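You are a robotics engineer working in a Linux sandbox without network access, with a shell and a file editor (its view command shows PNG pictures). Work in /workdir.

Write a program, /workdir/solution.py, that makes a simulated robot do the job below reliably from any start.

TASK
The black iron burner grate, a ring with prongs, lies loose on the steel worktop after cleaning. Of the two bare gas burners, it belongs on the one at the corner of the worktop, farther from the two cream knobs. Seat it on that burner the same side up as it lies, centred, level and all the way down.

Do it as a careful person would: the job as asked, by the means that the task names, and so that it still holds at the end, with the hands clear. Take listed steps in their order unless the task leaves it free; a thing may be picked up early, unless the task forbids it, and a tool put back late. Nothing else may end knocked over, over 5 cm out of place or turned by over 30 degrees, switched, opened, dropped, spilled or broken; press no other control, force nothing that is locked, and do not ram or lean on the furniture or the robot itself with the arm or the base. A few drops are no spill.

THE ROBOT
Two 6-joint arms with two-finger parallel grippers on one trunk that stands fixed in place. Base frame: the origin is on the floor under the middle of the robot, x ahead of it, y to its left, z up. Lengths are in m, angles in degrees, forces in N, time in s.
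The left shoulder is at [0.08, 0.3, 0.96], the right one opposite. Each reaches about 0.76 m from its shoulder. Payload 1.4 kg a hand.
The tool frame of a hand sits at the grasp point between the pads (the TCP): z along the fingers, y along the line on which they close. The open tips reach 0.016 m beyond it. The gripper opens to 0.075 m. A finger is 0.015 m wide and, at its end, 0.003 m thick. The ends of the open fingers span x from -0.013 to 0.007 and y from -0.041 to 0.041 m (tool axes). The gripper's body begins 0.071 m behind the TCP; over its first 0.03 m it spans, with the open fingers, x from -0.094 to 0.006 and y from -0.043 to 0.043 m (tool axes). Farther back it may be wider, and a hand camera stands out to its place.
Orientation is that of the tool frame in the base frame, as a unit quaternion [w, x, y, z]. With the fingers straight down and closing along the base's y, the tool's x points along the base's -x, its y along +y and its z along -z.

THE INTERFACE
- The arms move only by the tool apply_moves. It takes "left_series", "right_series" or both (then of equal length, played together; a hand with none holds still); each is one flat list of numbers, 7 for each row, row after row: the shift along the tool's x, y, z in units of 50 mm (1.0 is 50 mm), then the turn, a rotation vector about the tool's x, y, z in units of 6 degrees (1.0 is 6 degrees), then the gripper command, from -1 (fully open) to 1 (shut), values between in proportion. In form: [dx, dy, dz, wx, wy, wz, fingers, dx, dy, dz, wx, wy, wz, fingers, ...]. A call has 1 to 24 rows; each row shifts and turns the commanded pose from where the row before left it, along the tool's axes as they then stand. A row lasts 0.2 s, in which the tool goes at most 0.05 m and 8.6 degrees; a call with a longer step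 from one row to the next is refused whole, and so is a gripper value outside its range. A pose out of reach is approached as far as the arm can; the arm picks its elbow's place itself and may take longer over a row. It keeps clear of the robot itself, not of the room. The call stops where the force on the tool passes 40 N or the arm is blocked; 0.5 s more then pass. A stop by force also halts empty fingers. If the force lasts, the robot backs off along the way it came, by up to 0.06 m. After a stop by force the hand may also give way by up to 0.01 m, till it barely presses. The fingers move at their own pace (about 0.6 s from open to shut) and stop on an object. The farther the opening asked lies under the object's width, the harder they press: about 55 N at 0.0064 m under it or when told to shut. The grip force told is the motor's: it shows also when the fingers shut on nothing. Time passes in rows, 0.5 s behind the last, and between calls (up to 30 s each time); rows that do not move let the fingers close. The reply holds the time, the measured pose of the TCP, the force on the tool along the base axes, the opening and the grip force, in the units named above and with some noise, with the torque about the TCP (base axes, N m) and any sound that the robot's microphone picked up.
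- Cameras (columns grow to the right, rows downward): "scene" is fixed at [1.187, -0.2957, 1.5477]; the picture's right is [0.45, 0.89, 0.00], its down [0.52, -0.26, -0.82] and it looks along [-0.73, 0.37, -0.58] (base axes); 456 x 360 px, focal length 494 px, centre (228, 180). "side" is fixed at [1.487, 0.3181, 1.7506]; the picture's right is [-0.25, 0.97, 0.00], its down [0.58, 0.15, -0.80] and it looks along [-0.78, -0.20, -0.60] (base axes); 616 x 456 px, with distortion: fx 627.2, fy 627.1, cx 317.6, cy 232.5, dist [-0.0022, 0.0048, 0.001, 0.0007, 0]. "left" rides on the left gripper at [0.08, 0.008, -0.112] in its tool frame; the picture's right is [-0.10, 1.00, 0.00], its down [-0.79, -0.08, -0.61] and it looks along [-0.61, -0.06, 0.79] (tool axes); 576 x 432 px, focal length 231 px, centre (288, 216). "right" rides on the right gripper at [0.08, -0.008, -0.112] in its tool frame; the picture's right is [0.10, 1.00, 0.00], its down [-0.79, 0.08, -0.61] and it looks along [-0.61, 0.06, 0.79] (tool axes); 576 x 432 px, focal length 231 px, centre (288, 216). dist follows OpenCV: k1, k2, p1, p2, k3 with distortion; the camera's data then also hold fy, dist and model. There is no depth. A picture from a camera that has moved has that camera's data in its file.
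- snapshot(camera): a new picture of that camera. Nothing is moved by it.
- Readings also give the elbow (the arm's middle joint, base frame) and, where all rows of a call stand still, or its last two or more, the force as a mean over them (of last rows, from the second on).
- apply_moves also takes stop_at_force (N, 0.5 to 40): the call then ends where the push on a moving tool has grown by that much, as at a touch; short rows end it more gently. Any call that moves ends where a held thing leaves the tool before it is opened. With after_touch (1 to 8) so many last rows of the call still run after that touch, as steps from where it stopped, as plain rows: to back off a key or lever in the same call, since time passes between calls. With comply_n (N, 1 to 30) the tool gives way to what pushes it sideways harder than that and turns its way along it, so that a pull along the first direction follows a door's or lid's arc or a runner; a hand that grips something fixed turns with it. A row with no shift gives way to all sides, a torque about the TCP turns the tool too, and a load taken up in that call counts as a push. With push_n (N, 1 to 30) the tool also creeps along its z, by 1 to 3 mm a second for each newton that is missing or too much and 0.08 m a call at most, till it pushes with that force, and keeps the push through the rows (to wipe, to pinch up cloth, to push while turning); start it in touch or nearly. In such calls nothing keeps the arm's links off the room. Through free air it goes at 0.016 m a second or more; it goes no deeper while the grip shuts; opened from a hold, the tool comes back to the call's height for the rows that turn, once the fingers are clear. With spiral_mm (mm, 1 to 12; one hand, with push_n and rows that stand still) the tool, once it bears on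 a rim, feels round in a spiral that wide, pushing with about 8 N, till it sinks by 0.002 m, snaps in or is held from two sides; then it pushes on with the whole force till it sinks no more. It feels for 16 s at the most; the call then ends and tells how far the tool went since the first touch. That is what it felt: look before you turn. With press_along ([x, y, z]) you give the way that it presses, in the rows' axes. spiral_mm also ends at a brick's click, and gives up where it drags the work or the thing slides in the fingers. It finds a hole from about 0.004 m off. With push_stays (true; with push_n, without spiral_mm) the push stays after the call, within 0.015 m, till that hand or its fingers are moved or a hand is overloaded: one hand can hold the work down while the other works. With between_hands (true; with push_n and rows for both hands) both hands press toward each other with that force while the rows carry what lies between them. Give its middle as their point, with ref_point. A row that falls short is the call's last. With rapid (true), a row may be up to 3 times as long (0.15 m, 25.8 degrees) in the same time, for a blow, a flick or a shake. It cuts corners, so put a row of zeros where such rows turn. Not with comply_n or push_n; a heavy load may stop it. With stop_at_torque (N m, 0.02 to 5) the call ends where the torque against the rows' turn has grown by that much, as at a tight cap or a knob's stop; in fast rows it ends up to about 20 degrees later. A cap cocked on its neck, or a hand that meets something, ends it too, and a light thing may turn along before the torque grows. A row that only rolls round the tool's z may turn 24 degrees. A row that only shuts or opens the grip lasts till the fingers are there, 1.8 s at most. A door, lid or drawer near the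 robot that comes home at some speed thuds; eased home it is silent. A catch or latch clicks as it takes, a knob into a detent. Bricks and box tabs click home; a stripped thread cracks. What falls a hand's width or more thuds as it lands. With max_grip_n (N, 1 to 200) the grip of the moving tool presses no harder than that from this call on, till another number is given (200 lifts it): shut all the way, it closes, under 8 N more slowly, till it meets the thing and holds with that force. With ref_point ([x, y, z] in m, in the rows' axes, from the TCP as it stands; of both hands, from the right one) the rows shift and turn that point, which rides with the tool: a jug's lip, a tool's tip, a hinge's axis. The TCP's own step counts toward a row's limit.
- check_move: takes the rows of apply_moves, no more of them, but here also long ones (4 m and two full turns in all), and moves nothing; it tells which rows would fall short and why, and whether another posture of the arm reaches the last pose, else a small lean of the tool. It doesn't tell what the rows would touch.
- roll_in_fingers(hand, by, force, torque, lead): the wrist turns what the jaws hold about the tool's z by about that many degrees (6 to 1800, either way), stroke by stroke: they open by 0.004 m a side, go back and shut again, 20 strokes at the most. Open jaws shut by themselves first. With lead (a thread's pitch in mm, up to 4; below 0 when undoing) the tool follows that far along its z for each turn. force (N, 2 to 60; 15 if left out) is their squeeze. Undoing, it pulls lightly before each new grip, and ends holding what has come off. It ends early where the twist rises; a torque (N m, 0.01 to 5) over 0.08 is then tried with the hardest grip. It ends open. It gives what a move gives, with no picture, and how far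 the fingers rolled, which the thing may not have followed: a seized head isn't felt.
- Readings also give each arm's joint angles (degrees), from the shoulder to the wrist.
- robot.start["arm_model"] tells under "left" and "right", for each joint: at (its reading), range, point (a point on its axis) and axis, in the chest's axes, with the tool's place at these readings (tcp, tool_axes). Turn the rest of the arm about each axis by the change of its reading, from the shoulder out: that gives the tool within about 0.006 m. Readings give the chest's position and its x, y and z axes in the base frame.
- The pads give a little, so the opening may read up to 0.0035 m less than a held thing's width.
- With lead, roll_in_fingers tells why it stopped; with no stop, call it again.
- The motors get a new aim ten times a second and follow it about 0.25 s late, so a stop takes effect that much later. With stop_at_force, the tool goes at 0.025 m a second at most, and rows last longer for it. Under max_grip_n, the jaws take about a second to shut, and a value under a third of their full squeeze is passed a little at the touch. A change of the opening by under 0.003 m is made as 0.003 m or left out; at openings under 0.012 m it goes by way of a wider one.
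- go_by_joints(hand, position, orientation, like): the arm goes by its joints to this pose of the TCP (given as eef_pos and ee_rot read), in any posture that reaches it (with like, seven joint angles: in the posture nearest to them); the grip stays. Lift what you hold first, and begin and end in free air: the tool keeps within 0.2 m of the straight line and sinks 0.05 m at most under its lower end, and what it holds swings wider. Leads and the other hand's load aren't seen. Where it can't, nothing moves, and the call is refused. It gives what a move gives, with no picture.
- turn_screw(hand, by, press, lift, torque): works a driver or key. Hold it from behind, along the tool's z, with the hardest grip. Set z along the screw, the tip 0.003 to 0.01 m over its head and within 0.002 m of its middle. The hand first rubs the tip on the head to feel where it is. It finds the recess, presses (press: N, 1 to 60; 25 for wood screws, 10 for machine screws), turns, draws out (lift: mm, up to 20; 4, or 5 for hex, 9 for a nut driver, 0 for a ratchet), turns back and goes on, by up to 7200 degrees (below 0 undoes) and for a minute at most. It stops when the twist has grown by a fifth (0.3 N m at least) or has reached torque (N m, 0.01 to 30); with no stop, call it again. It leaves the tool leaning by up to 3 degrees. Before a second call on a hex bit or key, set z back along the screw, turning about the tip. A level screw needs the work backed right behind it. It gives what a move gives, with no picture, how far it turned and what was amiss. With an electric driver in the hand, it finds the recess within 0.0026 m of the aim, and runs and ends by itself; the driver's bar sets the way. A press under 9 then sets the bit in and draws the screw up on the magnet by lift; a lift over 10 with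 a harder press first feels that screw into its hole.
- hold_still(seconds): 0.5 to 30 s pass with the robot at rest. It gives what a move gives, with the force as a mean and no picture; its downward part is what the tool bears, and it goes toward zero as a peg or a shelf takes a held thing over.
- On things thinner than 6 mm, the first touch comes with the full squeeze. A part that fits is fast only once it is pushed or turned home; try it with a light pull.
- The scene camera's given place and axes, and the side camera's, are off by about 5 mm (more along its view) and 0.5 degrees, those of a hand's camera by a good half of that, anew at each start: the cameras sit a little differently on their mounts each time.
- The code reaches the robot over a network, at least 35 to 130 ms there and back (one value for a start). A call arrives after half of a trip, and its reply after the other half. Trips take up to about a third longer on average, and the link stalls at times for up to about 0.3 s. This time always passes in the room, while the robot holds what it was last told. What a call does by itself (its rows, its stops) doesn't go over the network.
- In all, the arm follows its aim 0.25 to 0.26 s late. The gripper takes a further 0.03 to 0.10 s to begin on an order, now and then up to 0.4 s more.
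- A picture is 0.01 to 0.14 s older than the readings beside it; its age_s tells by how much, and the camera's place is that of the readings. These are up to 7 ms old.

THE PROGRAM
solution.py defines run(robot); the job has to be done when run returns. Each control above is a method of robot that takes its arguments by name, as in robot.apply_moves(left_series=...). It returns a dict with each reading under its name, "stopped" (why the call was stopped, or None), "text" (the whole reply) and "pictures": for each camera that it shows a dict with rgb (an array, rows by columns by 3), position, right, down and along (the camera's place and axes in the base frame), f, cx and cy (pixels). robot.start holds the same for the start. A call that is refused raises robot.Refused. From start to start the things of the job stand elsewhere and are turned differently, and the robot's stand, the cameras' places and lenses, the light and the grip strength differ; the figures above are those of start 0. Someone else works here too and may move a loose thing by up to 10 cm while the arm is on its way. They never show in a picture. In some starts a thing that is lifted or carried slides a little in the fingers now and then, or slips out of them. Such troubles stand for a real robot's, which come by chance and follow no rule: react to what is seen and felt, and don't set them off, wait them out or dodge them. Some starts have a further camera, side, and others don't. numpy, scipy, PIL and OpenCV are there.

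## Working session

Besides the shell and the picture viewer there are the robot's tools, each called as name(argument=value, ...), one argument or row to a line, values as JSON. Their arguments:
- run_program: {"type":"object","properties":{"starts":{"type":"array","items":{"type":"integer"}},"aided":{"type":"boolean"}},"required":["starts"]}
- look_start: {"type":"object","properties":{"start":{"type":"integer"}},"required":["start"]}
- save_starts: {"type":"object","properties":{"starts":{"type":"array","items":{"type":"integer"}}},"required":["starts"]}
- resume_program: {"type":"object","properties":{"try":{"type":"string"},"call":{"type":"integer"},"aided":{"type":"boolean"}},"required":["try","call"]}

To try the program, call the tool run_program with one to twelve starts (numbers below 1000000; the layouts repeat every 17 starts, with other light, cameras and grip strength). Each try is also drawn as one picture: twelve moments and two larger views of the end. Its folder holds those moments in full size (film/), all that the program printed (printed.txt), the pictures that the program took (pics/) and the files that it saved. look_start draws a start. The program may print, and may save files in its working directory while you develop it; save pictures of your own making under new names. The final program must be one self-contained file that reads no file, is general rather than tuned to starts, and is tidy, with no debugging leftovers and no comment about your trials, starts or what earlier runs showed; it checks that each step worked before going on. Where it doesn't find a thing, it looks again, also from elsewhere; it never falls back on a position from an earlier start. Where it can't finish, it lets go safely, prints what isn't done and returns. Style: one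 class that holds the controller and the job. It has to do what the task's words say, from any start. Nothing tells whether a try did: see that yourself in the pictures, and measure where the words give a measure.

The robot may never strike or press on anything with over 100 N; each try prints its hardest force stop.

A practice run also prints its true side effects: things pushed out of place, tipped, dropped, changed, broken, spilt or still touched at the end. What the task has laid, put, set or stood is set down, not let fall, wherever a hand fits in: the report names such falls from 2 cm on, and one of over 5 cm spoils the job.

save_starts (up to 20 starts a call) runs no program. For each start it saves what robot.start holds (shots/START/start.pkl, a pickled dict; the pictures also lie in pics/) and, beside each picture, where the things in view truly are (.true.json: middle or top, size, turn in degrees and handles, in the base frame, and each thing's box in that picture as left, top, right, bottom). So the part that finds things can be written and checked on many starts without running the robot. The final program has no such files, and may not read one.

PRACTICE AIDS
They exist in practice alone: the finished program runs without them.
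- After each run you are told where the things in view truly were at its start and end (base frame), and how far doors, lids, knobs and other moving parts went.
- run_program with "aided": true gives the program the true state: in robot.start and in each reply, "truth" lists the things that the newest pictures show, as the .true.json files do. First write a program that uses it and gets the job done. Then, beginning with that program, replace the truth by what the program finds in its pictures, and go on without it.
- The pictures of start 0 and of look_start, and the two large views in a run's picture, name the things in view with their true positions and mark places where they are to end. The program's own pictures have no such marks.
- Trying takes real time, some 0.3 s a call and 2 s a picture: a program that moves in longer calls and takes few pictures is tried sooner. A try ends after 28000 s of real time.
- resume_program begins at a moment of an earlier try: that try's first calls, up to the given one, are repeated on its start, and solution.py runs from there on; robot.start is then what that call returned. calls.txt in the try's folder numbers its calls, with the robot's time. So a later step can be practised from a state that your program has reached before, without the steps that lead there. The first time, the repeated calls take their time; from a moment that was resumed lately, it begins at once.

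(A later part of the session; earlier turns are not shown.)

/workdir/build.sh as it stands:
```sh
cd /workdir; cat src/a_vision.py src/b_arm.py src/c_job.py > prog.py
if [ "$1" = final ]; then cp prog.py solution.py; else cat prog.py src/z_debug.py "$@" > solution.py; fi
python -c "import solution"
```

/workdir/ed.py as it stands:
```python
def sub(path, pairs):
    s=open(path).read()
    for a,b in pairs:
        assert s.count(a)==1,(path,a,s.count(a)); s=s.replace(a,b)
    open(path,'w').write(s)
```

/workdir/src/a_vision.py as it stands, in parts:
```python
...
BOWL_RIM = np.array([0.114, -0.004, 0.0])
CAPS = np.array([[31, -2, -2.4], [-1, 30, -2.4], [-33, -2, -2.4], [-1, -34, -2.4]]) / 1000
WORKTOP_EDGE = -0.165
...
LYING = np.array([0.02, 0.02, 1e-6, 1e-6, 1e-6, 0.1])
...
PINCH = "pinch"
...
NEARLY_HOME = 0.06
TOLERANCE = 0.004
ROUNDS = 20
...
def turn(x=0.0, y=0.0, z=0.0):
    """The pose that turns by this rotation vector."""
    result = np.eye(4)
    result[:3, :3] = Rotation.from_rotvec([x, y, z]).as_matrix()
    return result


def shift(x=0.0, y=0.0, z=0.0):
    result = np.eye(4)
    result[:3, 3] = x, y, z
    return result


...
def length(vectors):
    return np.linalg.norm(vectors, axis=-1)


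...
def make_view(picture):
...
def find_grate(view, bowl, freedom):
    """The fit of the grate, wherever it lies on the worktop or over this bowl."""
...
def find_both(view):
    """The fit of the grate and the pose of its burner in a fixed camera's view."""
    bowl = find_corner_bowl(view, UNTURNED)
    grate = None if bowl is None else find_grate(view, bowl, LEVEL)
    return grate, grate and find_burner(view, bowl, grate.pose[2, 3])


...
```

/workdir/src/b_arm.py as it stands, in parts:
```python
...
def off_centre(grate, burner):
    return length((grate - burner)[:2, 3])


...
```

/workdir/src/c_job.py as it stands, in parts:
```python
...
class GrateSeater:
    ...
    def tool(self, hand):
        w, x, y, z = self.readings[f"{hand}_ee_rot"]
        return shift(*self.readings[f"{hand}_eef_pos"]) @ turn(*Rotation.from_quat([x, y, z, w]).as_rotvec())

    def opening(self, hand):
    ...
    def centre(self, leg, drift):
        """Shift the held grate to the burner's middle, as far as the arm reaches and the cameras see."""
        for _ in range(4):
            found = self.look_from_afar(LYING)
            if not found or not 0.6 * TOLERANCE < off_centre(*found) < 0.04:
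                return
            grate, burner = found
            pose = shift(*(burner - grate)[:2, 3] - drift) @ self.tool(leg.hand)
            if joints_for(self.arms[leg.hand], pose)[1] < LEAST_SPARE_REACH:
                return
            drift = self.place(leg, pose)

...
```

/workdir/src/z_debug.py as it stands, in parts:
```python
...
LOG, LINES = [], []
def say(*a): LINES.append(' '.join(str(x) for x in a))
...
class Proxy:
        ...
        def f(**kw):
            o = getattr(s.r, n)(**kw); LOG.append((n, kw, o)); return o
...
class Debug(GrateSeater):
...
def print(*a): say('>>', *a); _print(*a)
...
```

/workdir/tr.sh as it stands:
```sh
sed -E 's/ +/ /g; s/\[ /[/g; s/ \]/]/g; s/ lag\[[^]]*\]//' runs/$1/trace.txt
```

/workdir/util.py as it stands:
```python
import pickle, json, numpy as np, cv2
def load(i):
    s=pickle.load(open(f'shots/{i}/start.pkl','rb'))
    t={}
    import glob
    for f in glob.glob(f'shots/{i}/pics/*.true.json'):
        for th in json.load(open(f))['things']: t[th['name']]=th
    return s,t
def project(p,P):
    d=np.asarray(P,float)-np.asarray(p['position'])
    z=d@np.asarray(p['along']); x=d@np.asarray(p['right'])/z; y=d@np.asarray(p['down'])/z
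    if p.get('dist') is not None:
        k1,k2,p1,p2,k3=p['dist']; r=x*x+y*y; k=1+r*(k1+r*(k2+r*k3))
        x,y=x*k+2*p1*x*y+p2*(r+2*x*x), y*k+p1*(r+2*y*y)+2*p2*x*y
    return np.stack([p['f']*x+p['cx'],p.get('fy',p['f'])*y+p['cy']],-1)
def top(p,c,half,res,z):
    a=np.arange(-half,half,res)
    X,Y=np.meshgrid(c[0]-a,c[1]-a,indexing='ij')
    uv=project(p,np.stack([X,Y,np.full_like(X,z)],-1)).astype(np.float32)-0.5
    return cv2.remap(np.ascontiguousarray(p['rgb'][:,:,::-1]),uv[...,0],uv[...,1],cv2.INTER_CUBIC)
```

```bash
cd /workdir && grep -h LESS runs/017_*/trace.txt; bash tr.sh 017_start15 | cut -c1-200 | sed -n 3,22p
cat > x_slide.py <<'E'

# always set the grate down short of the burner, so that it has to be slid home
_stops = last_stops
def last_stops(grate, burner):
    k = int(abs(LOG[0][2]['left_eef_pos'][0] * 1e4) + abs(LOG[0][2]['right_eef_pos'][1] * 1e4)) % 4
    d = [(-0.01, 0.004), (-0.02, -0.006), (-0.03, 0.0), (-0.045, 0.0)][k]
    if off_centre(grate, burner) < NEARLY_HOME: return []
    say('SHORT', d)
    return [(shift(*d) @ p, c) for p, c in _stops(grate, burner) if c < 10]
_centre = Debug.centre
def centre(s, leg, drift):
    if leg.kind == PINCH: _centre(s, leg, drift)
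Debug.centre = centre
E
bash build.sh x_slide.py
```

```text
LESS {'by': 0.11000000000000004, 'set': True} 2
LESS {'by': 0.066, 'set': True} 2
LESS {'by': 0.058, 'set': True} 2
LESS {'by': 0.058, 'set': True} 2
LESS {'by': 0.11400000000000005, 'set': True} 2
LESS {'by': 0.036000000000000004, 'set': True} 1
 5.4 clear_hands l n16 p[0.138 0.589 1.02] e[0.9 -0.7 -0.3][-0.5 0.1 -0.4] m181 F1 w75.0 | [0.686, -0.162] y-117.0 t0 [0.91, 0.933]
 5.4 clear_hands r n16 p[0.139 -0.589 1.019] e[1.8 0.4 -1.][0.3 0.2 0.1] m182 F5 w75.0 | [0.686, -0.162] y-117.0 t0 [0.91, 0.933]
 afar [7.6 -319.1] yaw-27 sl0.0 ['[22.4 -325.3] sh0.99 n774', '[8.2 -316.3] sh0.92 n774'] true[7. -319.] t0
LESS {'by': 0.058, 'set': True} 2
== right tilt45 az18 at[0.561 -0.201 0.928] turn-0 to[-0.022 -0.319] PINCH sf[0, 0]
 13.9 take r n20 p[0.518 -0.218 1.02] e[-3.5 -3.5 -0.4][0.1 0.4 -0.5] m53 F4 w75.0 | [0.686, -0.162] y-117.0 t0 [0.91, 0.933]
 sight fing0.80[1.1 -1.1 -4.8] sh[0.88, 0.88, 0.88, 0.88, 0.88, 0.88] n629 doubt0.2 d[-3.7 -2.1 -10.5][0.1 2.5 -0.1]
 16.0 take r n 5 p[0.533 -0.213 0.959] e[0.3 -0.4 6.5][-0.1 -0.7 -0.2] m70 F3 w75.0 | [0.686, -0.162] y-117.0 t0 [0.91, 0.933]
 16.7 take r n 1 p[0.533 -0.212 0.951] e[0. 0.4 -0.9][0. 0.1 0.1] m71 F3 w75.0 | [0.686, -0.162] y-117.0 t0 [0.91, 0.933]
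 sight fing0.54[1.2 -1.2 -5.2] sh[0.83, 0.83, 0.83, 0.83, 0.83, 0.83, 0.83] n318 doubt0.4 d[2.3 -0.7 0.2][-0. -0. -0.1]
 18.6 take r n 5 p[0.556 -0.206 0.92] e[-4.3 -2.1 -2.7][-0.1 0.7 0.3] m61 F8 w75.0 | [0.686, -0.162] y-117.0 t0 [0.91, 0.933]
 19.3 take r n 1 p[0.562 -0.203 0.922] e[1.3 0.4 -1.4][0. 0. -0.] m59 F2 w75.0 | [0.686, -0.162] y-117.0 t0 [0.91, 0.933]
 sight fing0.54[1.2 -1.1 -4.8] sh[0.79, 0.79, 0.79, 0.79, 0.78, 0.79, 0.79] n215 doubt0.5 d[1.5 0.1 2.1][-0. -0.1 -0.]
 20.3 take r n 1 p[0.564 -0.202 0.924] e[1.9 1.2 -1.1][0.2 -0.2 -0.1] m57 F6 w75.0 | [0.686, -0.162] y-117.0 t0 [0.91, 0.933]
 sight fing0.56[1.2 -1.3 -4.8] sh[0.81, 0.82, 0.81, 0.81, 0.81, 0.81, 0.81] n226 doubt0.5 d[-0.2 0.4 -0.3][0. 0. 0.]
 22.2 set_grip r n 3 p[0.564 -0.203 0.924] e[2.2 1. -0.9][0.2 -0.2 -0.1] m57 F3 w6.0 | [0.686, -0.162] y-117.0 t0 [0.91, 0.933]
 23.5 place r n 4 p[0.554 -0.203 0.923] e[13.7 0.3 -0.7][0.5 -1.9 -0.7] m75 F6 w6.0 | [0.677, -0.165] y-118.0 t0 [0.91, 0.934]
 24.3 place r n 1 p[0.543 -0.204 0.923] e[2.7 -0.4 -1.1][0.7 -2.2 -0.9] m87 F3 w6.0 | [0.666, -0.166] y-118.0 t0 [0.91, 0.934]
 25.1 place r n 1 p[0.54 -0.204 0.923] e[-0.5 -0.3 -0.8][0.6 -2.2 -0.7] m89 F2 w6.0 | [0.663, -0.166] y-118.0 t0 [0.91, 0.933]
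 25.8 ease_down r n 1 p[0.541 -0.204 0.923] e[1. -0.7 7.5][-0. -0.2 -0.5] m90 F5 w6.0 | [0.663, -0.166] y-118.0 t0 [0.91, 0.934]
```

run_program(
  starts=[39,0,14,15,22,5,31,48],
  aided=true,
)

```text
start 39: the program ran to its end; ended at 144 s after 98 calls; force stops 0; side effects: none; picture: runs/018_start39/film.png
truly, at the start (base frame, m): burner grate middle [0.678, -0.224, 0.922], turned -165.0 degrees; right burner's grate seat top [0.679, 0.107, 0.91], turned -180.0 degrees; oven temperature dial middle [0.661, 0.22, 0.726], turned to 0.0 degrees (shut 0.0, open 260.0); drip bowl middle [0.679, 0.107, 0.893], turned -180.0 degrees
truly, at the end (base frame, m): burner grate middle [0.68, 0.109, 0.92], turned -100.0 degrees; right burner's grate seat top [0.679, 0.107, 0.91], turned -180.0 degrees
truly, parts that move: oven temperature dial turns from 0 (shut) to 260 (open) degrees: 0 at the start, 0 to 0 on the way, 0 at the end; oven mode dial turns from 0 (shut) to 270 (open) degrees: 0 at the start, 0 to 0 on the way, 0 at the end
Done: the grate was last seen 2 mm from the corner burner's middle.

start 0: the program ran to its end; ended at 139 s after 92 calls; force stops 0; side effects: none; picture: runs/018_start0/film.png
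truly, at the start (base frame, m): burner grate middle [0.615, -0.113, 0.922], turned -146.0 degrees; right burner's grate seat top [0.629, 0.207, 0.91], turned -180.0 degrees; drip bowl middle [0.629, 0.207, 0.893], turned -180.0 degrees
truly, at the end (base frame, m): burner grate middle [0.63, 0.206, 0.92], turned -101.0 degrees; right burner's grate seat top [0.629, 0.207, 0.91], turned -180.0 degrees
A step failed: the grate isn't where it was seen.
Done: the grate was last seen 2 mm from the corner burner's middle.

start 14: the program ran to its end; ended at 125 s after 81 calls; force stops 0; side effects: none; picture: runs/018_start14/film.png
truly, at the start (base frame, m): burner grate middle [0.675, -0.17, 0.922], turned -151.0 degrees; right burner's grate seat top [0.679, 0.157, 0.91], turned -180.0 degrees; oven temperature dial middle [0.661, 0.27, 0.726], turned to 0.0 degrees (shut 0.0, open 260.0); drip bowl middle [0.679, 0.157, 0.893], turned -180.0 degrees
truly, at the end (base frame, m): burner grate middle [0.68, 0.157, 0.92], turned -100.0 degrees; right burner's grate seat top [0.679, 0.157, 0.91], turned -180.0 degrees
truly, parts that move: oven temperature dial turns from 0 (shut) to 260 (open) degrees: 0 at the start, 0 to 0 on the way, 0 at the end
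Done: the grate was last seen 1 mm from the corner burner's middle.

start 15: the program ran to its end; ended at 120 s after 82 calls; force stops 0; side effects: none; picture: runs/018_start15/film.png
truly, at the start (base frame, m): burner grate middle [0.686, -0.162, 0.922], turned -117.0 degrees; right burner's grate seat top [0.679, 0.157, 0.91], turned -180.0 degrees; oven temperature dial middle [0.661, 0.27, 0.726], turned to 0.0 degrees (shut 0.0, open 260.0); drip bowl middle [0.679, 0.157, 0.893], turned -180.0 degrees
truly, at the end (base frame, m): burner grate middle [0.68, 0.156, 0.92], turned -91.0 degrees; right burner's grate seat top [0.679, 0.157, 0.91], turned -180.0 degrees
truly, parts that move: oven temperature dial turns from 0 (shut) to 260 (open) degrees: 0 at the start, 0 to 0 on the way, 0 at the end; oven mode dial turns from 0 (shut) to 270 (open) degrees: 0 at the start, 0 to 0 on the way, 0 at the end
Done: the grate was last seen 2 mm from the corner burner's middle.

start 22: the program ran to its end; ended at 196 s after 145 calls; force stops 0; side effects: none; picture: runs/018_start22/film.png
truly, at the start (base frame, m): burner grate middle [0.678, -0.224, 0.922], turned -165.0 degrees; right burner's grate seat top [0.679, 0.107, 0.91], turned -180.0 degrees; oven temperature dial middle [0.661, 0.22, 0.726], turned to 0.0 degrees (shut 0.0, open 260.0); drip bowl middle [0.679, 0.107, 0.893], turned -180.0 degrees
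truly, at the end (base frame, m): burner grate middle [0.678, 0.111, 0.92], turned -89.0 degrees; right burner's grate seat top [0.679, 0.107, 0.91], turned -180.0 degrees
truly, parts that move: oven temperature dial turns from 0 (shut) to 260 (open) degrees: 0 at the start, 0 to 0 on the way, 0 at the end
A step failed: stopped in row 19 (right hand): the held thing left the tool; the commanded pose is now the measured one.
Done: the grate was last seen 3 mm from the corner burner's middle.

start 5: the program ran to its end; ended at 152 s after 108 calls; force stops 0; side effects: none; picture: runs/018_start5/film.png
truly, at the start (base frame, m): burner grate middle [0.678, -0.224, 0.922], turned -165.0 degrees; right burner's grate seat top [0.679, 0.107, 0.91], turned -180.0 degrees; oven temperature dial middle [0.661, 0.22, 0.726], turned to 0.0 degrees (shut 0.0, open 260.0); drip bowl middle [0.679, 0.107, 0.893], turned -180.0 degrees
truly, at the end (base frame, m): burner grate middle [0.678, 0.107, 0.92], turned -99.0 degrees; right burner's grate seat top [0.679, 0.107, 0.91], turned -180.0 degrees
truly, parts that move: oven temperature dial turns from 0 (shut) to 260 (open) degrees: 0 at the start, 0 to 0 on the way, 0 at the end
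Done: the grate was last seen 1 mm from the corner burner's middle.

start 31: the program ran to its end; ended at 154 s after 105 calls; force stops 0; side effects: none; picture: runs/018_start31/film.png
truly, at the start (base frame, m): burner grate middle [0.675, -0.17, 0.922], turned -151.0 degrees; right burner's grate seat top [0.679, 0.157, 0.91], turned -180.0 degrees; oven temperature dial middle [0.661, 0.27, 0.726], turned to 0.0 degrees (shut 0.0, open 260.0); drip bowl middle [0.679, 0.157, 0.893], turned -180.0 degrees
truly, at the end (base frame, m): burner grate middle [0.68, 0.157, 0.92], turned -100.0 degrees; right burner's grate seat top [0.679, 0.157, 0.91], turned -180.0 degrees
truly, parts that move: oven temperature dial turns from 0 (shut) to 260 (open) degrees: 0 at the start, 0 to 0 on the way, 0 at the end; oven mode dial turns from 0 (shut) to 270 (open) degrees: 0 at the start, 0 to 0 on the way, 0 at the end
A step failed: stopped in row 9 (left hand): the held thing left the tool; the commanded pose is now the measured one.
Done: the grate was last seen 2 mm from the corner burner's middle.

start 48: the program ran to its end; ended at 171 s after 113 calls; force stops 0; side effects: none; picture: runs/018_start48/film.png
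truly, at the start (base frame, m): burner grate middle [0.675, -0.17, 0.922], turned -151.0 degrees; right burner's grate seat top [0.679, 0.157, 0.91], turned -180.0 degrees; oven temperature dial middle [0.661, 0.27, 0.726], turned to 0.0 degrees (shut 0.0, open 260.0); drip bowl middle [0.679, 0.157, 0.893], turned -180.0 degrees
truly, at the end (base frame, m): burner grate middle [0.679, 0.156, 0.92], turned -101.0 degrees; right burner's grate seat top [0.679, 0.157, 0.91], turned -180.0 degrees
truly, parts that move: oven temperature dial turns from 0 (shut) to 260 (open) degrees: 0 at the start, 0 to 0 on the way, 0 at the end; oven mode dial turns from 0 (shut) to 270 (open) degrees: 0 at the start, 0 to 0 on the way, 0 at the end
A step failed: stopped in row 8 (right hand): the held thing left the tool; the commanded pose is now the measured one.
Done: the grate was last seen 2 mm from the corner burner's middle.
```

```bash
cd /workdir && for n in 39 0 14 15 22 5 31 48; do echo "--- $n"; bash tr.sh 018_start$n | grep -E "^==|afar|>>" | sed -E "s/ \['.*\] true/ true/; s/ \[None.*\] true/ true/" | cut -c1-120; done; echo; bash tr.sh 018_start22 | sed -n '/PINCH/,$p' | grep -E "place|ease|afar|==" | cut -c1-160 | head -50
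```

```text
--- 39
 afar [-2.4 -330.7] yaw15 sl0.0 true[-1. -331.] t0
== right tilt48 az15 at[0.657 -0.128 0.931] turn67 to[-0.045 -0.135] sf[0, 0]
 afar [-47.2 -139.7] yaw-8 sl0.0 true[-46. -140.] t0
== left tilt48 az-8 at[0.648 0.067 0.931] turn-0 to[-0.02 -0.005] sf[0, 0]
 afar [-23.1 -4.] yaw-9 sl0.0 true[-23. -3.] t0
== left tilt45 az-9 at[0.548 0.127 0.932] turn0 to[0. -0.] PINCH sf[0, 0]
 afar [-0. -4.5] yaw-9 sl0.0 true[0. -3.] t0
 afar [2. 0.5] yaw-9 sl0.0 true[1. 2.] t0
 afar [1.7 1.] yaw-9 sl0.0 true[1. 2.] t0
>> Done: the grate was last seen 2 mm from the corner burner's middle.
--- 0
 afar [-13.7 -319.9] yaw35 sl0.0 true[-14. -320.] t0
== right tilt35 az35 at[0.559 -0.038 0.927] turn47 to[-0.045 -0.225] sf[0, 0]
>> A step failed: the grate isn't where it was seen.
 afar [36.3 -325.3] yaw34 sl0.0 true[36. -325.] t0
== right tilt44 az34 at[0.61 -0.042 0.927] turn47 to[-0.045 -0.15] sf[0, 1]
 afar [-43.3 -156.3] yaw-11 sl0.0 true[-43. -156.] t0
== left tilt35 az-11 at[0.599 0.143 0.927] turn-0 to[-0.02 -0.006] sf[0, 0]
 afar [-22.8 -0.3] yaw-10 sl0.0 true[-22. 0.] t0
== left tilt45 az-10 at[0.492 0.228 0.927] turn0 to[0. -0.] PINCH sf[7, 0]
 afar [-0. -3.9] yaw-11 sl0.0 true[-1. -3.] t0
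 afar [1.4 -1.9] yaw-11 sl0.0 true[1. -1.] t0
 afar [1.6 -1.7] yaw-11 sl0.0 true[1. -1.] t0
>> Done: the grate was last seen 2 mm from the corner burner's middle.
--- 14
 afar [-3.7 -327.] yaw29 sl0.0 true[-4. -327.] t0
== right tilt44 az29 at[0.623 -0.093 0.927] turn52 to[-0.045 -0.165] sf[0, 0]
 afar [-42.5 -168.] yaw-10 sl0.0 true[-42. -167.] t0
== left tilt48 az-10 at[0.642 0.076 0.925] turn-0 to[-0.03 0.] sf[0, 6]
 afar [-30.9 1.9] yaw-10 sl0.0 true[-31. 3.] t1
== left tilt45 az-10 at[0.528 0.174 0.926] turn0 to[0. 0.] PINCH sf[8, 6]
 afar [-1.1 -3.6] yaw-10 sl0.0 true[-1. -2.] t0
 afar [0.5 -1.2] yaw-10 sl0.0 true[1. 0.] t0
 afar [0.3 -1.4] yaw-10 sl0.0 true[1. 0.] t0
>> Done: the grate was last seen 1 mm from the corner burner's middle.
--- 15
 afar [7.7 -319.1] yaw-27 sl0.0 true[7. -319.] t0
== right tilt48 az-27 at[0.643 -0.241 0.927] turn27 to[-0.045 -0.15] sf[0, 0]
 afar [-45.9 -152.3] yaw1 sl0.0 true[-47. -152.] t0
== left tilt44 az1 at[0.629 0.1 0.927] turn-0 to[-0.02 -0.006] sf[0, 6]
 afar [-22.3 -8.4] yaw1 sl0.0 true[-23. -8.] t0
== left tilt45 az1 at[0.542 0.149 0.928] turn-0 to[-0. -0.] PINCH sf[0, 6]
 afar [-1.6 -5.5] yaw-0 sl0.0 true[-1. -5.] t0
 afar [1.6 -1.5] yaw-1 sl0.0 true[2. -2.] t0
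 afar [1.5 -1.6] yaw-1 sl0.0 true[1. -1.] t0
>> Done: the grate was last seen 2 mm from the corner burner's middle.
--- 22
 afar [0.1 -330.5] yaw15 sl0.0 true[-1. -331.] t0
== right tilt44 az15 at[0.65 -0.133 0.924] turn66 to[-0.045 -0.15] sf[0, 0]
>> A step failed: stopped in row 19 (right hand): the held thing left the tool; the commanded pose is now the measured o
 afar [-23.5 -202.9] yaw-27 sl0.0 true[-24. -203.] t0
== right tilt40 az-27 at[0.608 -0.175 0.924] turn27 to[-0.045 -0.15] sf[0, 0]
 afar [-45. -153.7] yaw0 sl0.0 true[-46. -154.] t0
== left tilt48 az0 at[0.627 0.048 0.924] turn-0 to[-0.03 0.] sf[0, 2]
 afar [-36.5 1.] yaw0 sl0.0 true[-36. 2.] t1
== left tilt45 az0 at[0.524 0.11 0.925] turn0 to[-0. -0.] PINCH sf[7, 2]
 afar [0.9 -3.] yaw-1 sl0.0 true[1. -2.] t0
 afar [1.2 2.5] yaw-1 sl0.0 true[1. 3.] t0
 afar [0.5 3.2] yaw-0 sl0.0 true[0. 4.] t0
 afar [0.2 3.4] yaw0 sl0.0 true[0. 4.] t0
 afar [-1.5 2.6] yaw1 sl0.0 true[-1. 4.] t0
>> Done: the grate was last seen 3 mm from the corner burner's middle.
--- 5
 afar [-1.2 -329.8] yaw15 sl0.0 true[-1. -331.] t0
== right tilt44 az15 at[0.647 -0.13 0.936] turn66 to[-0.045 -0.15] sf[0, 0]
 afar [-44.6 -160.6] yaw-10 sl0.0 true[-44. -161.] t0
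== left tilt48 az-10 at[0.642 0.042 0.936] turn0 to[-0.02 -0.006] sf[0, 0]
 afar [-21.1 -5.4] yaw-10 sl0.0 true[-21. -5.] t0
== right tilt45 az35 at[0.545 0.029 0.937] turn-0 to[-0. -0.] PINCH sf[7, 0]
 afar [-0.2 4.3] yaw-9 sl0.0 true[-2. 5.] t0
 afar [-0.1 2.8] yaw-9 sl0.0 true[-1. 3.] t0
 afar [0.1 -0.5] yaw-9 sl0.0 true[-1. 0.] t0
 afar [0.6 -0.1] yaw-9 sl0.0 true[-1. 0.] t0
>> Done: the grate was last seen 1 mm from the corner burner's middle.
--- 31
 afar [-4.1 -326.8] yaw29 sl0.0 true[-4. -327.] t0
== right tilt44 az29 at[0.628 -0.089 0.928] turn51 to[-0.045 -0.18] sf[0, 0]
 afar [-43.7 -180.4] yaw-10 sl0.0 true[-44. -180.] t0
== left tilt48 az-10 at[0.649 0.07 0.928] turn-0 to[-0.03 0.] sf[0, 1]
>> A step failed: stopped in row 9 (left hand): the held thing left the tool; the commanded pose is now the measured one
 afar [-31.9 -106.] yaw-10 sl0.0 true[-32. -106.] t0
== left tilt48 az-10 at[0.661 0.144 0.928] turn-0 to[-0.03 0.] sf[3, 1]
 afar [-29.9 3.5] yaw-9 sl0.0 true[-30. 4.] t1
== left tilt45 az-9 at[0.537 0.178 0.928] turn0 to[0. -0.] PINCH sf[1, 1]
 afar [-1.5 -3.5] yaw-9 sl0.0 true[-2. -3.] t0
 afar [1.5 -0.5] yaw-9 sl0.0 true[1. -1.] t0
 afar [1.6 -0.4] yaw-10 sl0.0 true[1. 0.] t0
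>> Done: the grate was last seen 2 mm from the corner burner's middle.
--- 48
 afar [-4.2 -326.1] yaw29 sl0.0 true[-4. -327.] t0
== right tilt44 az29 at[0.624 -0.092 0.933] turn51 to[-0.045 -0.165] sf[0, 0]
>> A step failed: stopped in row 8 (right hand): the held thing left the tool; the commanded pose is now the measured on
 afar [-4.3 -303.7] yaw36 sl0.0 true[-4. -304.] t0
== right tilt48 az36 at[0.616 -0.076 0.933] turn45 to[-0.045 -0.165] sf[0, 3]
 afar [-41.3 -165.] yaw-10 sl0.0 true[-42. -165.] t0
== left tilt48 az-10 at[0.647 0.082 0.933] turn-0 to[-0.02 -0.006] sf[0, 3]
 afar [-18.8 -4.7] yaw-10 sl0.0 true[-19. -5.] t0
== left tilt45 az-10 at[0.545 0.169 0.934] turn0 to[0. 0.] PINCH sf[2, 3]
 afar [-1.6 -4.8] yaw-11 sl0.0 true[-2. -4.] t0
 afar [0.7 -2.3] yaw-11 sl0.0 true[0. -1.] t0
 afar [0.6 -1.9] yaw-12 sl0.0 true[0. -1.] t0
>> Done: the grate was last seen 2 mm from the corner burner's middle.

== left tilt45 az0 at[0.524 0.11 0.925] turn0 to[-0. -0.] PINCH sf[7, 2]
154.1 place l n 7 p[0.561 0.11 0.926] e[-7.1 -1.7 -2.2][-0.1 1.7 -0.7] m80 F10 w5.9 | [0.671, 0.105] y-91.0 t0 [0.908, 0.932]
154.9 place l n 1 p[0.567 0.109 0.926] e[-1.2 -1.9 -2.3][-0.1 1.8 -0.6] m75 F9 w5.9 | [0.677, 0.104] y-91.0 t0 [0.908, 0.932]
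155.7 place l n 1 p[0.57 0.109 0.926] e[1.5 -1.9 -2.3][-0.2 1.8 -0.4] m73 F10 w5.9 | [0.68, 0.105] y-91.0 t0 [0.908, 0.932]
156.5 place l n 1 p[0.569 0.11 0.926] e[1.4 -1.8 -2.1][-0.3 1.8 -0.3] m73 F4 w5.9 | [0.68, 0.105] y-91.0 t0 [0.908, 0.932]
157.4 place l n 1 p[0.569 0.11 0.926] e[1.4 -1.6 -2.2][-0.3 1.8 -0.3] m73 F4 w5.9 | [0.68, 0.105] y-91.0 t0 [0.908, 0.932]
158.2 place l n 1 p[0.569 0.11 0.926] e[1.3 -1.6 -2.2][-0.5 1.5 -0.4] m75 F6 w5.9 | [0.68, 0.105] y-91.0 t0 [0.908, 0.932]
159.0 place l n 1 p[0.569 0.11 0.926] e[1.3 -1.5 -2.2][-0.5 1.2 -0.3] m76 F7 w5.9 | [0.68, 0.105] y-91.0 t0 [0.908, 0.932]
159.8 place l n 1 p[0.569 0.11 0.926] e[1.1 -1.4 -2.5][-0.6 0.9 -0.4] m78 F1 w5.9 | [0.68, 0.105] y-91.0 t0 [0.908, 0.932]
 afar [0.9 -3.] yaw-1 sl0.0 ['[1. -2.9] sh0.94 n105', '[0.8 -3.] sh0.99 n134'] true[1. -2.] t0
162.9 place l n 1 p[0.569 0.11 0.926] e[1. -2.7 0.][0.1 -0. 0.] m78 F3 w5.9 | [0.68, 0.105] y-91.0 t0 [0.908, 0.932]
163.8 place l n 1 p[0.57 0.112 0.926] e[1.5 -1.3 0.3][0.1 -0. 0.] m78 F10 w5.9 | [0.68, 0.106] y-91.0 t0 [0.908, 0.932]
164.6 place l n 1 p[0.57 0.112 0.926] e[1.4 -1. 0.][-0. -0.3 -0.] m79 F8 w5.9 | [0.68, 0.106] y-91.0 t0 [0.908, 0.932]
165.4 place l n 1 p[0.57 0.116 0.926] e[1.5 2.9 0.3][-0.1 -0.4 -0.2] m81 F8 w5.9 | [0.681, 0.11] y-91.0 t0 [0.908, 0.932]
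166.2 place l n 1 p[0.57 0.116 0.926] e[1.3 2.6 0.1][-0.1 -0.4 -0.2] m81 F7 w5.9 | [0.681, 0.11] y-91.0 t0 [0.908, 0.932]
167.1 place l n 1 p[0.569 0.115 0.926] e[1.2 2.4 0.2][-0.1 -0.4 -0.2] m81 F5 w5.9 | [0.681, 0.11] y-91.0 t0 [0.908, 0.932]
167.9 place l n 1 p[0.569 0.115 0.926] e[1.2 2. 0.4][-0. -0.5 -0.] m81 F6 w5.9 | [0.68, 0.11] y-91.0 t0 [0.908, 0.932]
168.7 place l n 1 p[0.569 0.114 0.926] e[0.8 1.6 0.3][0.1 -0.5 0.3] m81 F7 w5.9 | [0.68, 0.11] y-91.0 t0 [0.908, 0.932]
 afar [1.2 2.5] yaw-1 sl0.0 ['[1.2 2.1] sh0.90 n105', '[1.2 2.8] sh0.97 n150'] true[1. 3.] t0
171.8 place l n 1 p[0.568 0.114 0.926] e[0.3 1.8 0.][0.2 -0.5 0.7] m83 F7 w5.9 | [0.679, 0.111] y-90.0 t0 [0.908, 0.932]
172.6 place l n 1 p[0.568 0.114 0.926] e[0.1 1.5 0.][0.1 -0.5 0.5] m83 F7 w5.9 | [0.679, 0.111] y-90.0 t0 [0.908, 0.932]
173.5 place l n 1 p[0.568 0.113 0.926] e[0.1 1.3 -0.2][0.1 -0.5 0.5] m83 F4 w5.9 | [0.679, 0.111] y-90.0 t0 [0.908, 0.932]
 afar [0.5 3.2] yaw-0 sl0.0 ['[0.5 3.2] sh0.94 n102', '[0.5 3.3] sh0.97 n156'] true[0. 4.] t0
176.6 place l n 1 p[0.567 0.112 0.926] e[-0.1 1.6 -0.1][0.1 -0.4 0.] m84 F2 w5.9 | [0.679, 0.111] y-90.0 t0 [0.908, 0.932]
177.5 place l n 1 p[0.567 0.111 0.926] e[-0.7 0.7 0.3][0.1 -0.5 0.1] m84 F8 w5.9 | [0.679, 0.111] y-90.0 t0 [0.908, 0.932]
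 afar [0.2 3.4] yaw0 sl0.0 ['[0. 3.3] sh0.94 n102', '[0.2 3.5] sh0.97 n160'] true[0. 4.] t0
180.7 place l n 1 p[0.566 0.11 0.926] e[-0.2 2.1 -0.5][0.1 -0.2 0.5] m84 F5 w5.9 | [0.678, 0.111] y-89.0 t0 [0.908, 0.932]
181.6 place l n 1 p[0.566 0.109 0.926] e[-0.8 1.5 -0.5][0.1 -0.2 0.7] m84 F3 w5.9 | [0.678, 0.111] y-89.0 t0 [0.908, 0.932]
182.4 place l n 1 p[0.566 0.109 0.925] e[-0.7 1.4 -0.6][0.1 -0.2 0.5] m84 F2 w5.9 | [0.678, 0.111] y-89.0 t0 [0.908, 0.932]
183.2 place l n 1 p[0.566 0.108 0.926] e[-0.7 1.1 -0.5][0.1 -0.2 0.5] m84 F1 w5.9 | [0.678, 0.111] y-89.0 t0 [0.908, 0.932]
184.0 ease_down l n 1 p[0.566 0.11 0.925] e[0.5 1.6 7.6][-0. -0. 0.1] m85 F5 w5.9 | [0.678, 0.111] y-89.0 t0 [0.908, 0.932]
 afar [-1.5 2.6] yaw1 sl0.0 ['[-1.2 3.] sh0.94 n121', '[-1.7 2.3] sh0.97 n176'] true[-1. 4.] t0
```

```bash
cd /workdir && bash build.sh final && cp solution.py my/final_019.py && md5sum solution.py && grep -c "development\|Debug\|truth" solution.py; python -m pyflakes solution.py 2>/dev/null; tail -5 solution.py; grep -n -B4 -A3 "the job$" solution.py
```

```text
c2a68ad890561920773fa79a24e82ce8  solution.py
0
        print(f"Not done, the grate isn't seated: {state}.")


def run(robot):
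    GrateSeater(robot).work()
662-    start, end = ends @ hold
663-    return SimpleNamespace(kind=PINCH, hand=hand, hold=hold, start=start, end=end, seats=seats)
664-
665-
666:# ---------------------------------------------------------------- the job
667-
668-class GrateSeater:
669-    """Moves the arms and does the job. A step that didn't work raises RuntimeError."""
```

run_program(
  starts=[49,50,51,52,53,54,55,56,57,58,59,60],
)

```text
start 49: the program ran to its end; ended at 97 s after 62 calls; force stops 0; side effects: none; picture: runs/019_start49/film.png
truly, at the start (base frame, m): burner grate middle [0.686, -0.162, 0.922], turned -117.0 degrees; right burner's grate seat top [0.679, 0.157, 0.91], turned -180.0 degrees; oven temperature dial middle [0.661, 0.27, 0.726], turned to 0.0 degrees (shut 0.0, open 260.0); drip bowl middle [0.679, 0.157, 0.893], turned -180.0 degrees
truly, at the end (base frame, m): burner grate middle [0.678, 0.156, 0.92], turned -89.0 degrees; right burner's grate seat top [0.679, 0.157, 0.91], turned -180.0 degrees
truly, parts that move: oven temperature dial turns from 0 (shut) to 260 (open) degrees: 0 at the start, 0 to 0 on the way, 0 at the end; oven mode dial turns from 0 (shut) to 270 (open) degrees: 0 at the start, 0 to 0 on the way, 0 at the end
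Done: the grate was last seen 2 mm from the corner burner's middle.

start 50: the program ran to its end; ended at 60 s after 36 calls; force stops 0; side effects: none; picture: runs/019_start50/film.png
truly, at the start (base frame, m): burner grate middle [0.598, -0.068, 0.922], turned 47.0 degrees; right burner's grate seat top [0.629, 0.157, 0.91], turned -180.0 degrees; oven temperature dial middle [0.611, 0.27, 0.726], turned to 0.0 degrees (shut 0.0, open 260.0); drip bowl middle [0.629, 0.157, 0.893], turned -180.0 degrees
truly, at the end (base frame, m): burner grate middle [0.631, 0.156, 0.92], turned 70.0 degrees; right burner's grate seat top [0.629, 0.157, 0.91], turned -180.0 degrees
truly, parts that move: oven temperature dial turns from 0 (shut) to 260 (open) degrees: 0 at the start, 0 to 0 on the way, 0 at the end
Done: the grate was last seen 2 mm from the corner burner's middle.

start 51: the program ran to its end; ended at 119 s after 77 calls; force stops 0; side effects: none; picture: runs/019_start51/film.png
truly, at the start (base frame, m): burner grate middle [0.615, -0.113, 0.922], turned -146.0 degrees; right burner's grate seat top [0.629, 0.207, 0.91], turned -180.0 degrees; drip bowl middle [0.629, 0.207, 0.893], turned -180.0 degrees; oven temperature dial middle [0.611, 0.32, 0.726], turned to 0.0 degrees (shut 0.0, open 260.0)
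truly, at the end (base frame, m): burner grate middle [0.629, 0.212, 0.92], turned -89.0 degrees; right burner's grate seat top [0.629, 0.207, 0.91], turned -180.0 degrees
truly, parts that move: oven temperature dial turns from 0 (shut) to 260 (open) degrees: 0 at the start, 0 to 0 on the way, 0 at the end; oven mode dial turns from 0 (shut) to 270 (open) degrees: 0 at the start, 0 to 0 on the way, 0 at the end
A step failed: the grate isn't where it was seen.
Done: the grate was last seen 3 mm from the corner burner's middle.

start 52: the program ran to its end; ended at 94 s after 56 calls; force stops 0; side effects: none; picture: runs/019_start52/film.png
truly, at the start (base frame, m): burner grate middle [0.595, -0.207, 0.922], turned 61.0 degrees; right burner's grate seat top [0.629, 0.107, 0.91], turned -180.0 degrees; oven temperature dial middle [0.611, 0.22, 0.726], turned to 0.0 degrees (shut 0.0, open 260.0); drip bowl middle [0.629, 0.107, 0.893], turned -180.0 degrees
truly, at the end (base frame, m): burner grate middle [0.628, 0.11, 0.92], turned 91.0 degrees; right burner's grate seat top [0.629, 0.107, 0.91], turned -180.0 degrees
truly, parts that move: oven temperature dial turns from 0 (shut) to 260 (open) degrees: 0 at the start, 0 to 0 on the way, 0 at the end
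Done: the grate was last seen 1 mm from the corner burner's middle.

start 53: the program ran to its end; ended at 58 s after 38 calls; force stops 0; side effects: none; picture: runs/019_start53/film.png
truly, at the start (base frame, m): burner grate middle [0.6, -0.106, 0.922], turned 3.0 degrees; right burner's grate seat top [0.629, 0.107, 0.91], turned -180.0 degrees; oven temperature dial middle [0.611, 0.22, 0.726], turned to 0.0 degrees (shut 0.0, open 260.0); drip bowl middle [0.629, 0.107, 0.893], turned -180.0 degrees
truly, at the end (base frame, m): burner grate middle [0.629, 0.106, 0.92], turned 3.0 degrees; right burner's grate seat top [0.629, 0.107, 0.91], turned -180.0 degrees
truly, parts that move: oven temperature dial turns from 0 (shut) to 260 (open) degrees: 0 at the start, 0 to 0 on the way, 0 at the end
Done: the grate was last seen 1 mm from the corner burner's middle.

start 54: the program ran to its end; ended at 126 s after 83 calls; force stops 0; side effects: none; picture: runs/019_start54/film.png
truly, at the start (base frame, m): burner grate middle [0.572, -0.08, 0.922], turned -176.0 degrees; right burner's grate seat top [0.629, 0.157, 0.91], turned -180.0 degrees; oven temperature dial middle [0.611, 0.27, 0.726], turned to 0.0 degrees (shut 0.0, open 260.0); drip bowl middle [0.629, 0.157, 0.893], turned -180.0 degrees
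truly, at the end (base frame, m): burner grate middle [0.629, 0.161, 0.92], turned -178.0 degrees; right burner's grate seat top [0.629, 0.157, 0.91], turned -180.0 degrees
truly, parts that move: oven temperature dial turns from 0 (shut) to 260 (open) degrees: 0 at the start, 0 to 0 on the way, 0 at the end; oven mode dial turns from 0 (shut) to 270 (open) degrees: 0 at the start, 0 to 0 on the way, 0 at the end
A step failed: the grate isn't where it was seen.
Done: the grate was last seen 2 mm from the corner burner's middle.

start 55: the program ran to its end; ended at 95 s after 58 calls; force stops 0; side effects: none; picture: runs/019_start55/film.png
truly, at the start (base frame, m): burner grate middle [0.558, -0.156, 0.922], turned 96.0 degrees; right burner's grate seat top [0.629, 0.107, 0.91], turned -180.0 degrees; oven temperature dial middle [0.611, 0.22, 0.726], turned to 0.0 degrees (shut 0.0, open 260.0); drip bowl middle [0.629, 0.107, 0.893], turned -180.0 degrees
truly, at the end (base frame, m): burner grate middle [0.63, 0.106, 0.92], turned 161.0 degrees; right burner's grate seat top [0.629, 0.107, 0.91], turned -180.0 degrees
truly, parts that move: oven temperature dial turns from 0 (shut) to 260 (open) degrees: 0 at the start, 0 to 0 on the way, 0 at the end
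A step failed: stopped in row 21 (left hand): the held thing left the tool; the commanded pose is now the measured one.
Done: the grate was last seen 2 mm from the corner burner's middle.

start 56: the program ran to its end; ended at 149 s after 100 calls; force stops 0; side effects: none; picture: runs/019_start56/film.png
truly, at the start (base frame, m): burner grate middle [0.678, -0.224, 0.922], turned -165.0 degrees; right burner's grate seat top [0.679, 0.107, 0.91], turned -180.0 degrees; oven temperature dial middle [0.661, 0.22, 0.726], turned to 0.0 degrees (shut 0.0, open 260.0); drip bowl middle [0.679, 0.107, 0.893], turned -180.0 degrees
truly, at the end (base frame, m): burner grate middle [0.677, 0.109, 0.92], turned -179.0 degrees; right burner's grate seat top [0.679, 0.107, 0.91], turned -180.0 degrees
truly, parts that move: oven temperature dial turns from 0 (shut) to 260 (open) degrees: 0 at the start, 0 to 0 on the way, 0 at the end; oven mode dial turns from 0 (shut) to 270 (open) degrees: 0 at the start, 0 to 0 on the way, 0 at the end
A step failed: the grate isn't where it was seen.
Done: the grate was last seen 2 mm from the corner burner's middle.

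start 57: the program ran to its end; ended at 115 s after 74 calls; force stops 0; side effects: none; picture: runs/019_start57/film.png
truly, at the start (base frame, m): burner grate middle [0.628, -0.179, 0.922], turned 158.0 degrees; right burner's grate seat top [0.629, 0.107, 0.91], turned -180.0 degrees; oven temperature dial middle [0.611, 0.22, 0.726], turned to 0.0 degrees (shut 0.0, open 260.0); drip bowl middle [0.629, 0.107, 0.893], turned -180.0 degrees
truly, at the end (base frame, m): burner grate middle [0.627, 0.109, 0.92], turned -179.0 degrees; right burner's grate seat top [0.629, 0.107, 0.91], turned -180.0 degrees
truly, parts that move: oven temperature dial turns from 0 (shut) to 260 (open) degrees: 0 at the start, 0 to 0 on the way, 0 at the end; oven mode dial turns from 0 (shut) to 270 (open) degrees: 0 at the start, 0 to 0 on the way, 0 at the end
A step failed: stopped in row 7 (right hand): the held thing left the tool; the commanded pose is now the measured one.
Done: the grate was last seen 2 mm from the corner burner's middle.

start 58: the program ran to its end; ended at 66 s after 40 calls; force stops 0; side effects: none; picture: runs/019_start58/film.png
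truly, at the start (base frame, m): burner grate middle [0.582, -0.121, 0.922], turned 111.0 degrees; right burner's grate seat top [0.629, 0.157, 0.91], turned -180.0 degrees; oven temperature dial middle [0.611, 0.27, 0.726], turned to 0.0 degrees (shut 0.0, open 260.0); drip bowl middle [0.629, 0.157, 0.893], turned -180.0 degrees
truly, at the end (base frame, m): burner grate middle [0.629, 0.156, 0.92], turned 175.0 degrees; right burner's grate seat top [0.629, 0.157, 0.91], turned -180.0 degrees
truly, parts that move: oven temperature dial turns from 0 (shut) to 260 (open) degrees: 0 at the start, 0 to 0 on the way, 0 at the end; oven mode dial turns from 0 (shut) to 270 (open) degrees: 0 at the start, 0 to 0 on the way, 0 at the end
Done: the grate was last seen 2 mm from the corner burner's middle.

start 59: the program ran to its end; ended at 72 s after 49 calls; force stops 0; side effects: none; picture: runs/019_start59/film.png
truly, at the start (base frame, m): burner grate middle [0.562, -0.128, 0.922], turned -11.0 degrees; right burner's grate seat top [0.629, 0.107, 0.91], turned -180.0 degrees; oven temperature dial middle [0.611, 0.22, 0.726], turned to 0.0 degrees (shut 0.0, open 260.0); drip bowl middle [0.629, 0.107, 0.893], turned -180.0 degrees
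truly, at the end (base frame, m): burner grate middle [0.63, 0.107, 0.92], turned -11.0 degrees; right burner's grate seat top [0.629, 0.107, 0.91], turned -180.0 degrees
truly, parts that move: oven temperature dial turns from 0 (shut) to 260 (open) degrees: 0 at the start, 0 to 0 on the way, 0 at the end; oven mode dial turns from 0 (shut) to 270 (open) degrees: 0 at the start, 0 to 0 on the way, 0 at the end
Done: the grate was last seen 1 mm from the corner burner's middle.

start 60: the program ran to its end; ended at 59 s after 34 calls; force stops 0; side effects: none; picture: runs/019_start60/film.png
truly, at the start (base frame, m): burner grate middle [0.596, -0.1, 0.922], turned 17.0 degrees; right burner's grate seat top [0.629, 0.107, 0.91], turned -180.0 degrees; oven temperature dial middle [0.611, 0.22, 0.726], turned to 0.0 degrees (shut 0.0, open 260.0); drip bowl middle [0.629, 0.107, 0.893], turned -180.0 degrees
truly, at the end (base frame, m): burner grate middle [0.629, 0.105, 0.92], turned 81.0 degrees; right burner's grate seat top [0.629, 0.107, 0.91], turned -180.0 degrees
truly, parts that move: oven temperature dial turns from 0 (shut) to 260 (open) degrees: 0 at the start, 0 to 0 on the way, 0 at the end; oven mode dial turns from 0 (shut) to 270 (open) degrees: 0 at the start, 0 to 0 on the way, 0 at the end
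Done: the grate was last seen 2 mm from the corner burner's middle.
```

```bash
cd /workdir && cat > t_bias2.py <<'E'
from dev import *
import glob,json
from multiprocessing import Pool
def pic(f):
    c=json.load(open(f[:-4]+'.json')); c['rgb']=cv2.imread(f)[...,::-1]; return c
T={'015':{37:(-2,1,-179),38:(1,0,90),40:(-1,2,-178),41:(0,1,175),42:(-1,0,-11),43:(-1,-2,80),44:(0,2,-92),45:(0,0,100),46:(-2,-1,-102),47:(1,1,-19),48:(-1,2,-91)},
'019':{49:(-1,-1,-89),50:(2,-1,70),51:(0,5,-89),52:(-1,3,91),53:(0,-1,3),54:(0,4,-178),55:(1,-1,161),56:(-2,2,-179),57:(-2,2,-179),58:(0,-1,175),59:(1,0,-11),60:(0,-2,81)}}
J=[(f'runs/{r}_start{n}',t) for r in T for n,t in T[r].items()]
for r in sorted(glob.glob('runs/0*/log.pkl')):
    if int(r[5:8])<8 or int(r[5:8]) in (11,17): continue
    log=pickle.load(open(r,'rb')); last=[o for k,a,o in log if k=='apply_moves'][-1]
    g=[t for t in last.get('truth') or [] if t['name']=='burner grate']; b=[t for t in log[0][2].get('truth') or [] if 'seat' in t['name']]
    if g and b:
        d=(np.array(g[0]['centre'])-b[0]['top'])[:2]*1000
        if length(d)<10: J.append((r[:-8],(*d,g[0]['yaw'])))
def one(j):
    r,t=j; o=[]
    for c in 'scene','side':
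        F=sorted(glob.glob(f'{r}/pics/*_{c}.png')); g=None
        if len(F)>2:
            _,B=find_both(make_view(pic(F[1]))); g=B is not None and find_grate(make_view(pic(F[-1])),B,LYING)
        o+= [*((g.pose-B)[:2,3]*1000-t[:2]),g.count] if g else [np.nan]*3
    return o+[t[2]]
with Pool() as p: R=np.array(p.map(one,J))
print(len(R),'seen - true: mean',np.nanmean(R,0).round(2),'sd',np.nanstd(R,0).round(2))
w=np.nan_to_num(R[:,[2,5]]); ok=w.sum(1)>0; m=(np.nan_to_num(R[:,:2])*w[:,:1]+np.nan_to_num(R[:,3:5])*w[:,1:])[ok]/w[ok].sum(1)[:,None]; q=np.round(R[ok,6]/90)%4
print('fused',m.mean(0).round(2),m.std(0).round(2),'max',length(m).max().round(1),'after',length(m-m.mean(0)).max().round(1))
for k in range(4): print(k*90,(q==k).sum(),m[q==k].mean(0).round(2),m[q==k].std(0).round(2))
for j,r in zip(J,R):
    if '019' in j[0]: print(j[0][-2:],r.round(1))
E
OMP_NUM_THREADS=1 python t_bias2.py
```

```text
62 seen - true: mean [  0.16  -0.31 174.44   0.1   -0.93 160.17 -17.42] sd [  0.63   0.93  21.97   0.52   0.98  25.81 100.98]
fused [ 0.14 -0.56] [0.52 0.82] max 2.7 after 2.2
0 14 [ 0.26 -0.25] [0.37 0.83]
90 15 [ 0.15 -0.38] [0.55 0.79]
180 11 [ 0.02 -0.8 ] [0.46 0.43]
270 21 [ 0.12 -0.76] [0.59 0.89]
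49 [ -0.3  -0.2 185.   -0.8   0.4 168.  -89. ]
50 [ -0.5   0.8 184.   -0.2  -0.2 115.   70. ]
51 [  0.5  -3.1 223.   -0.   -0.4 161.  -89. ]
52 [ -0.6  -1.7 189.    0.5  -3.  198.   91. ]
53 [  0.6   0.7 167.    0.3  -1.2 191.    3. ]
54 [   0.3   -0.5  177.    -0.5   -2.8  176.  -178. ]
55 [ -1.5  -0.9 155.    0.2  -0.4 144.  161. ]
56 [   0.7   -0.7  177.     0.8   -0.5  172.  -179. ]
57 [   1.1   -0.8  180.     0.2   -0.8  183.  -179. ]
58 [  0.5   0.3 162.    0.2  -1.2 183.  175. ]
59 [  0.1  -0.7 153.    0.6   0.2 143.  -11. ]
60 [ -0.3   0.3 175.   -0.1  -0.5 128.   81. ]
```

```bash
cd /workdir && python - <<'E'
from ed import sub
sub('src/a_vision.py',[("CAPS = np.array([[31, -2, -2.4], [-1, 30, -2.4], [-33, -2, -2.4], [-1, -34, -2.4]]) / 1000","CAPS = np.array([[31, -1.5, -2.4], [-1, 30.5, -2.4], [-33, -1.5, -2.4], [-1, -33.5, -2.4]]) / 1000"),("TOLERANCE = 0.004","TOLERANCE = 0.003")])
sub('src/c_job.py',[("0.6 * TOLERANCE","0.75 * TOLERANCE"),
("""        return shift(*self.readings[f"{hand}_eef_pos"]) @ turn(*Rotation.from_quat([x, y, z, w]).as_rotvec())
""","""        rotation = Rotation.from_quat([x, y, z, w]).as_rotvec()
        return shift(*self.readings[f"{hand}_eef_pos"]) @ turn(*rotation)
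""")])
E
bash build.sh final && cp solution.py my/final_020.py && md5sum solution.py && diff my/final_019.py solution.py
```

```text
28eeb11565491e8d3f91704438baa972  solution.py
37c37
< CAPS = np.array([[31, -2, -2.4], [-1, 30, -2.4], [-33, -2, -2.4], [-1, -34, -2.4]]) / 1000
---
> CAPS = np.array([[31, -1.5, -2.4], [-1, 30.5, -2.4], [-33, -1.5, -2.4], [-1, -33.5, -2.4]]) / 1000
75c75
< TOLERANCE = 0.004
---
> TOLERANCE = 0.003
690c690,691
<         return shift(*self.readings[f"{hand}_eef_pos"]) @ turn(*Rotation.from_quat([x, y, z, w]).as_rotvec())
---
>         rotation = Rotation.from_quat([x, y, z, w]).as_rotvec()
>         return shift(*self.readings[f"{hand}_eef_pos"]) @ turn(*rotation)
900c901
<             if not found or not 0.6 * TOLERANCE < off_centre(*found) < 0.04:
---
>             if not found or not 0.75 * TOLERANCE < off_centre(*found) < 0.04:
```

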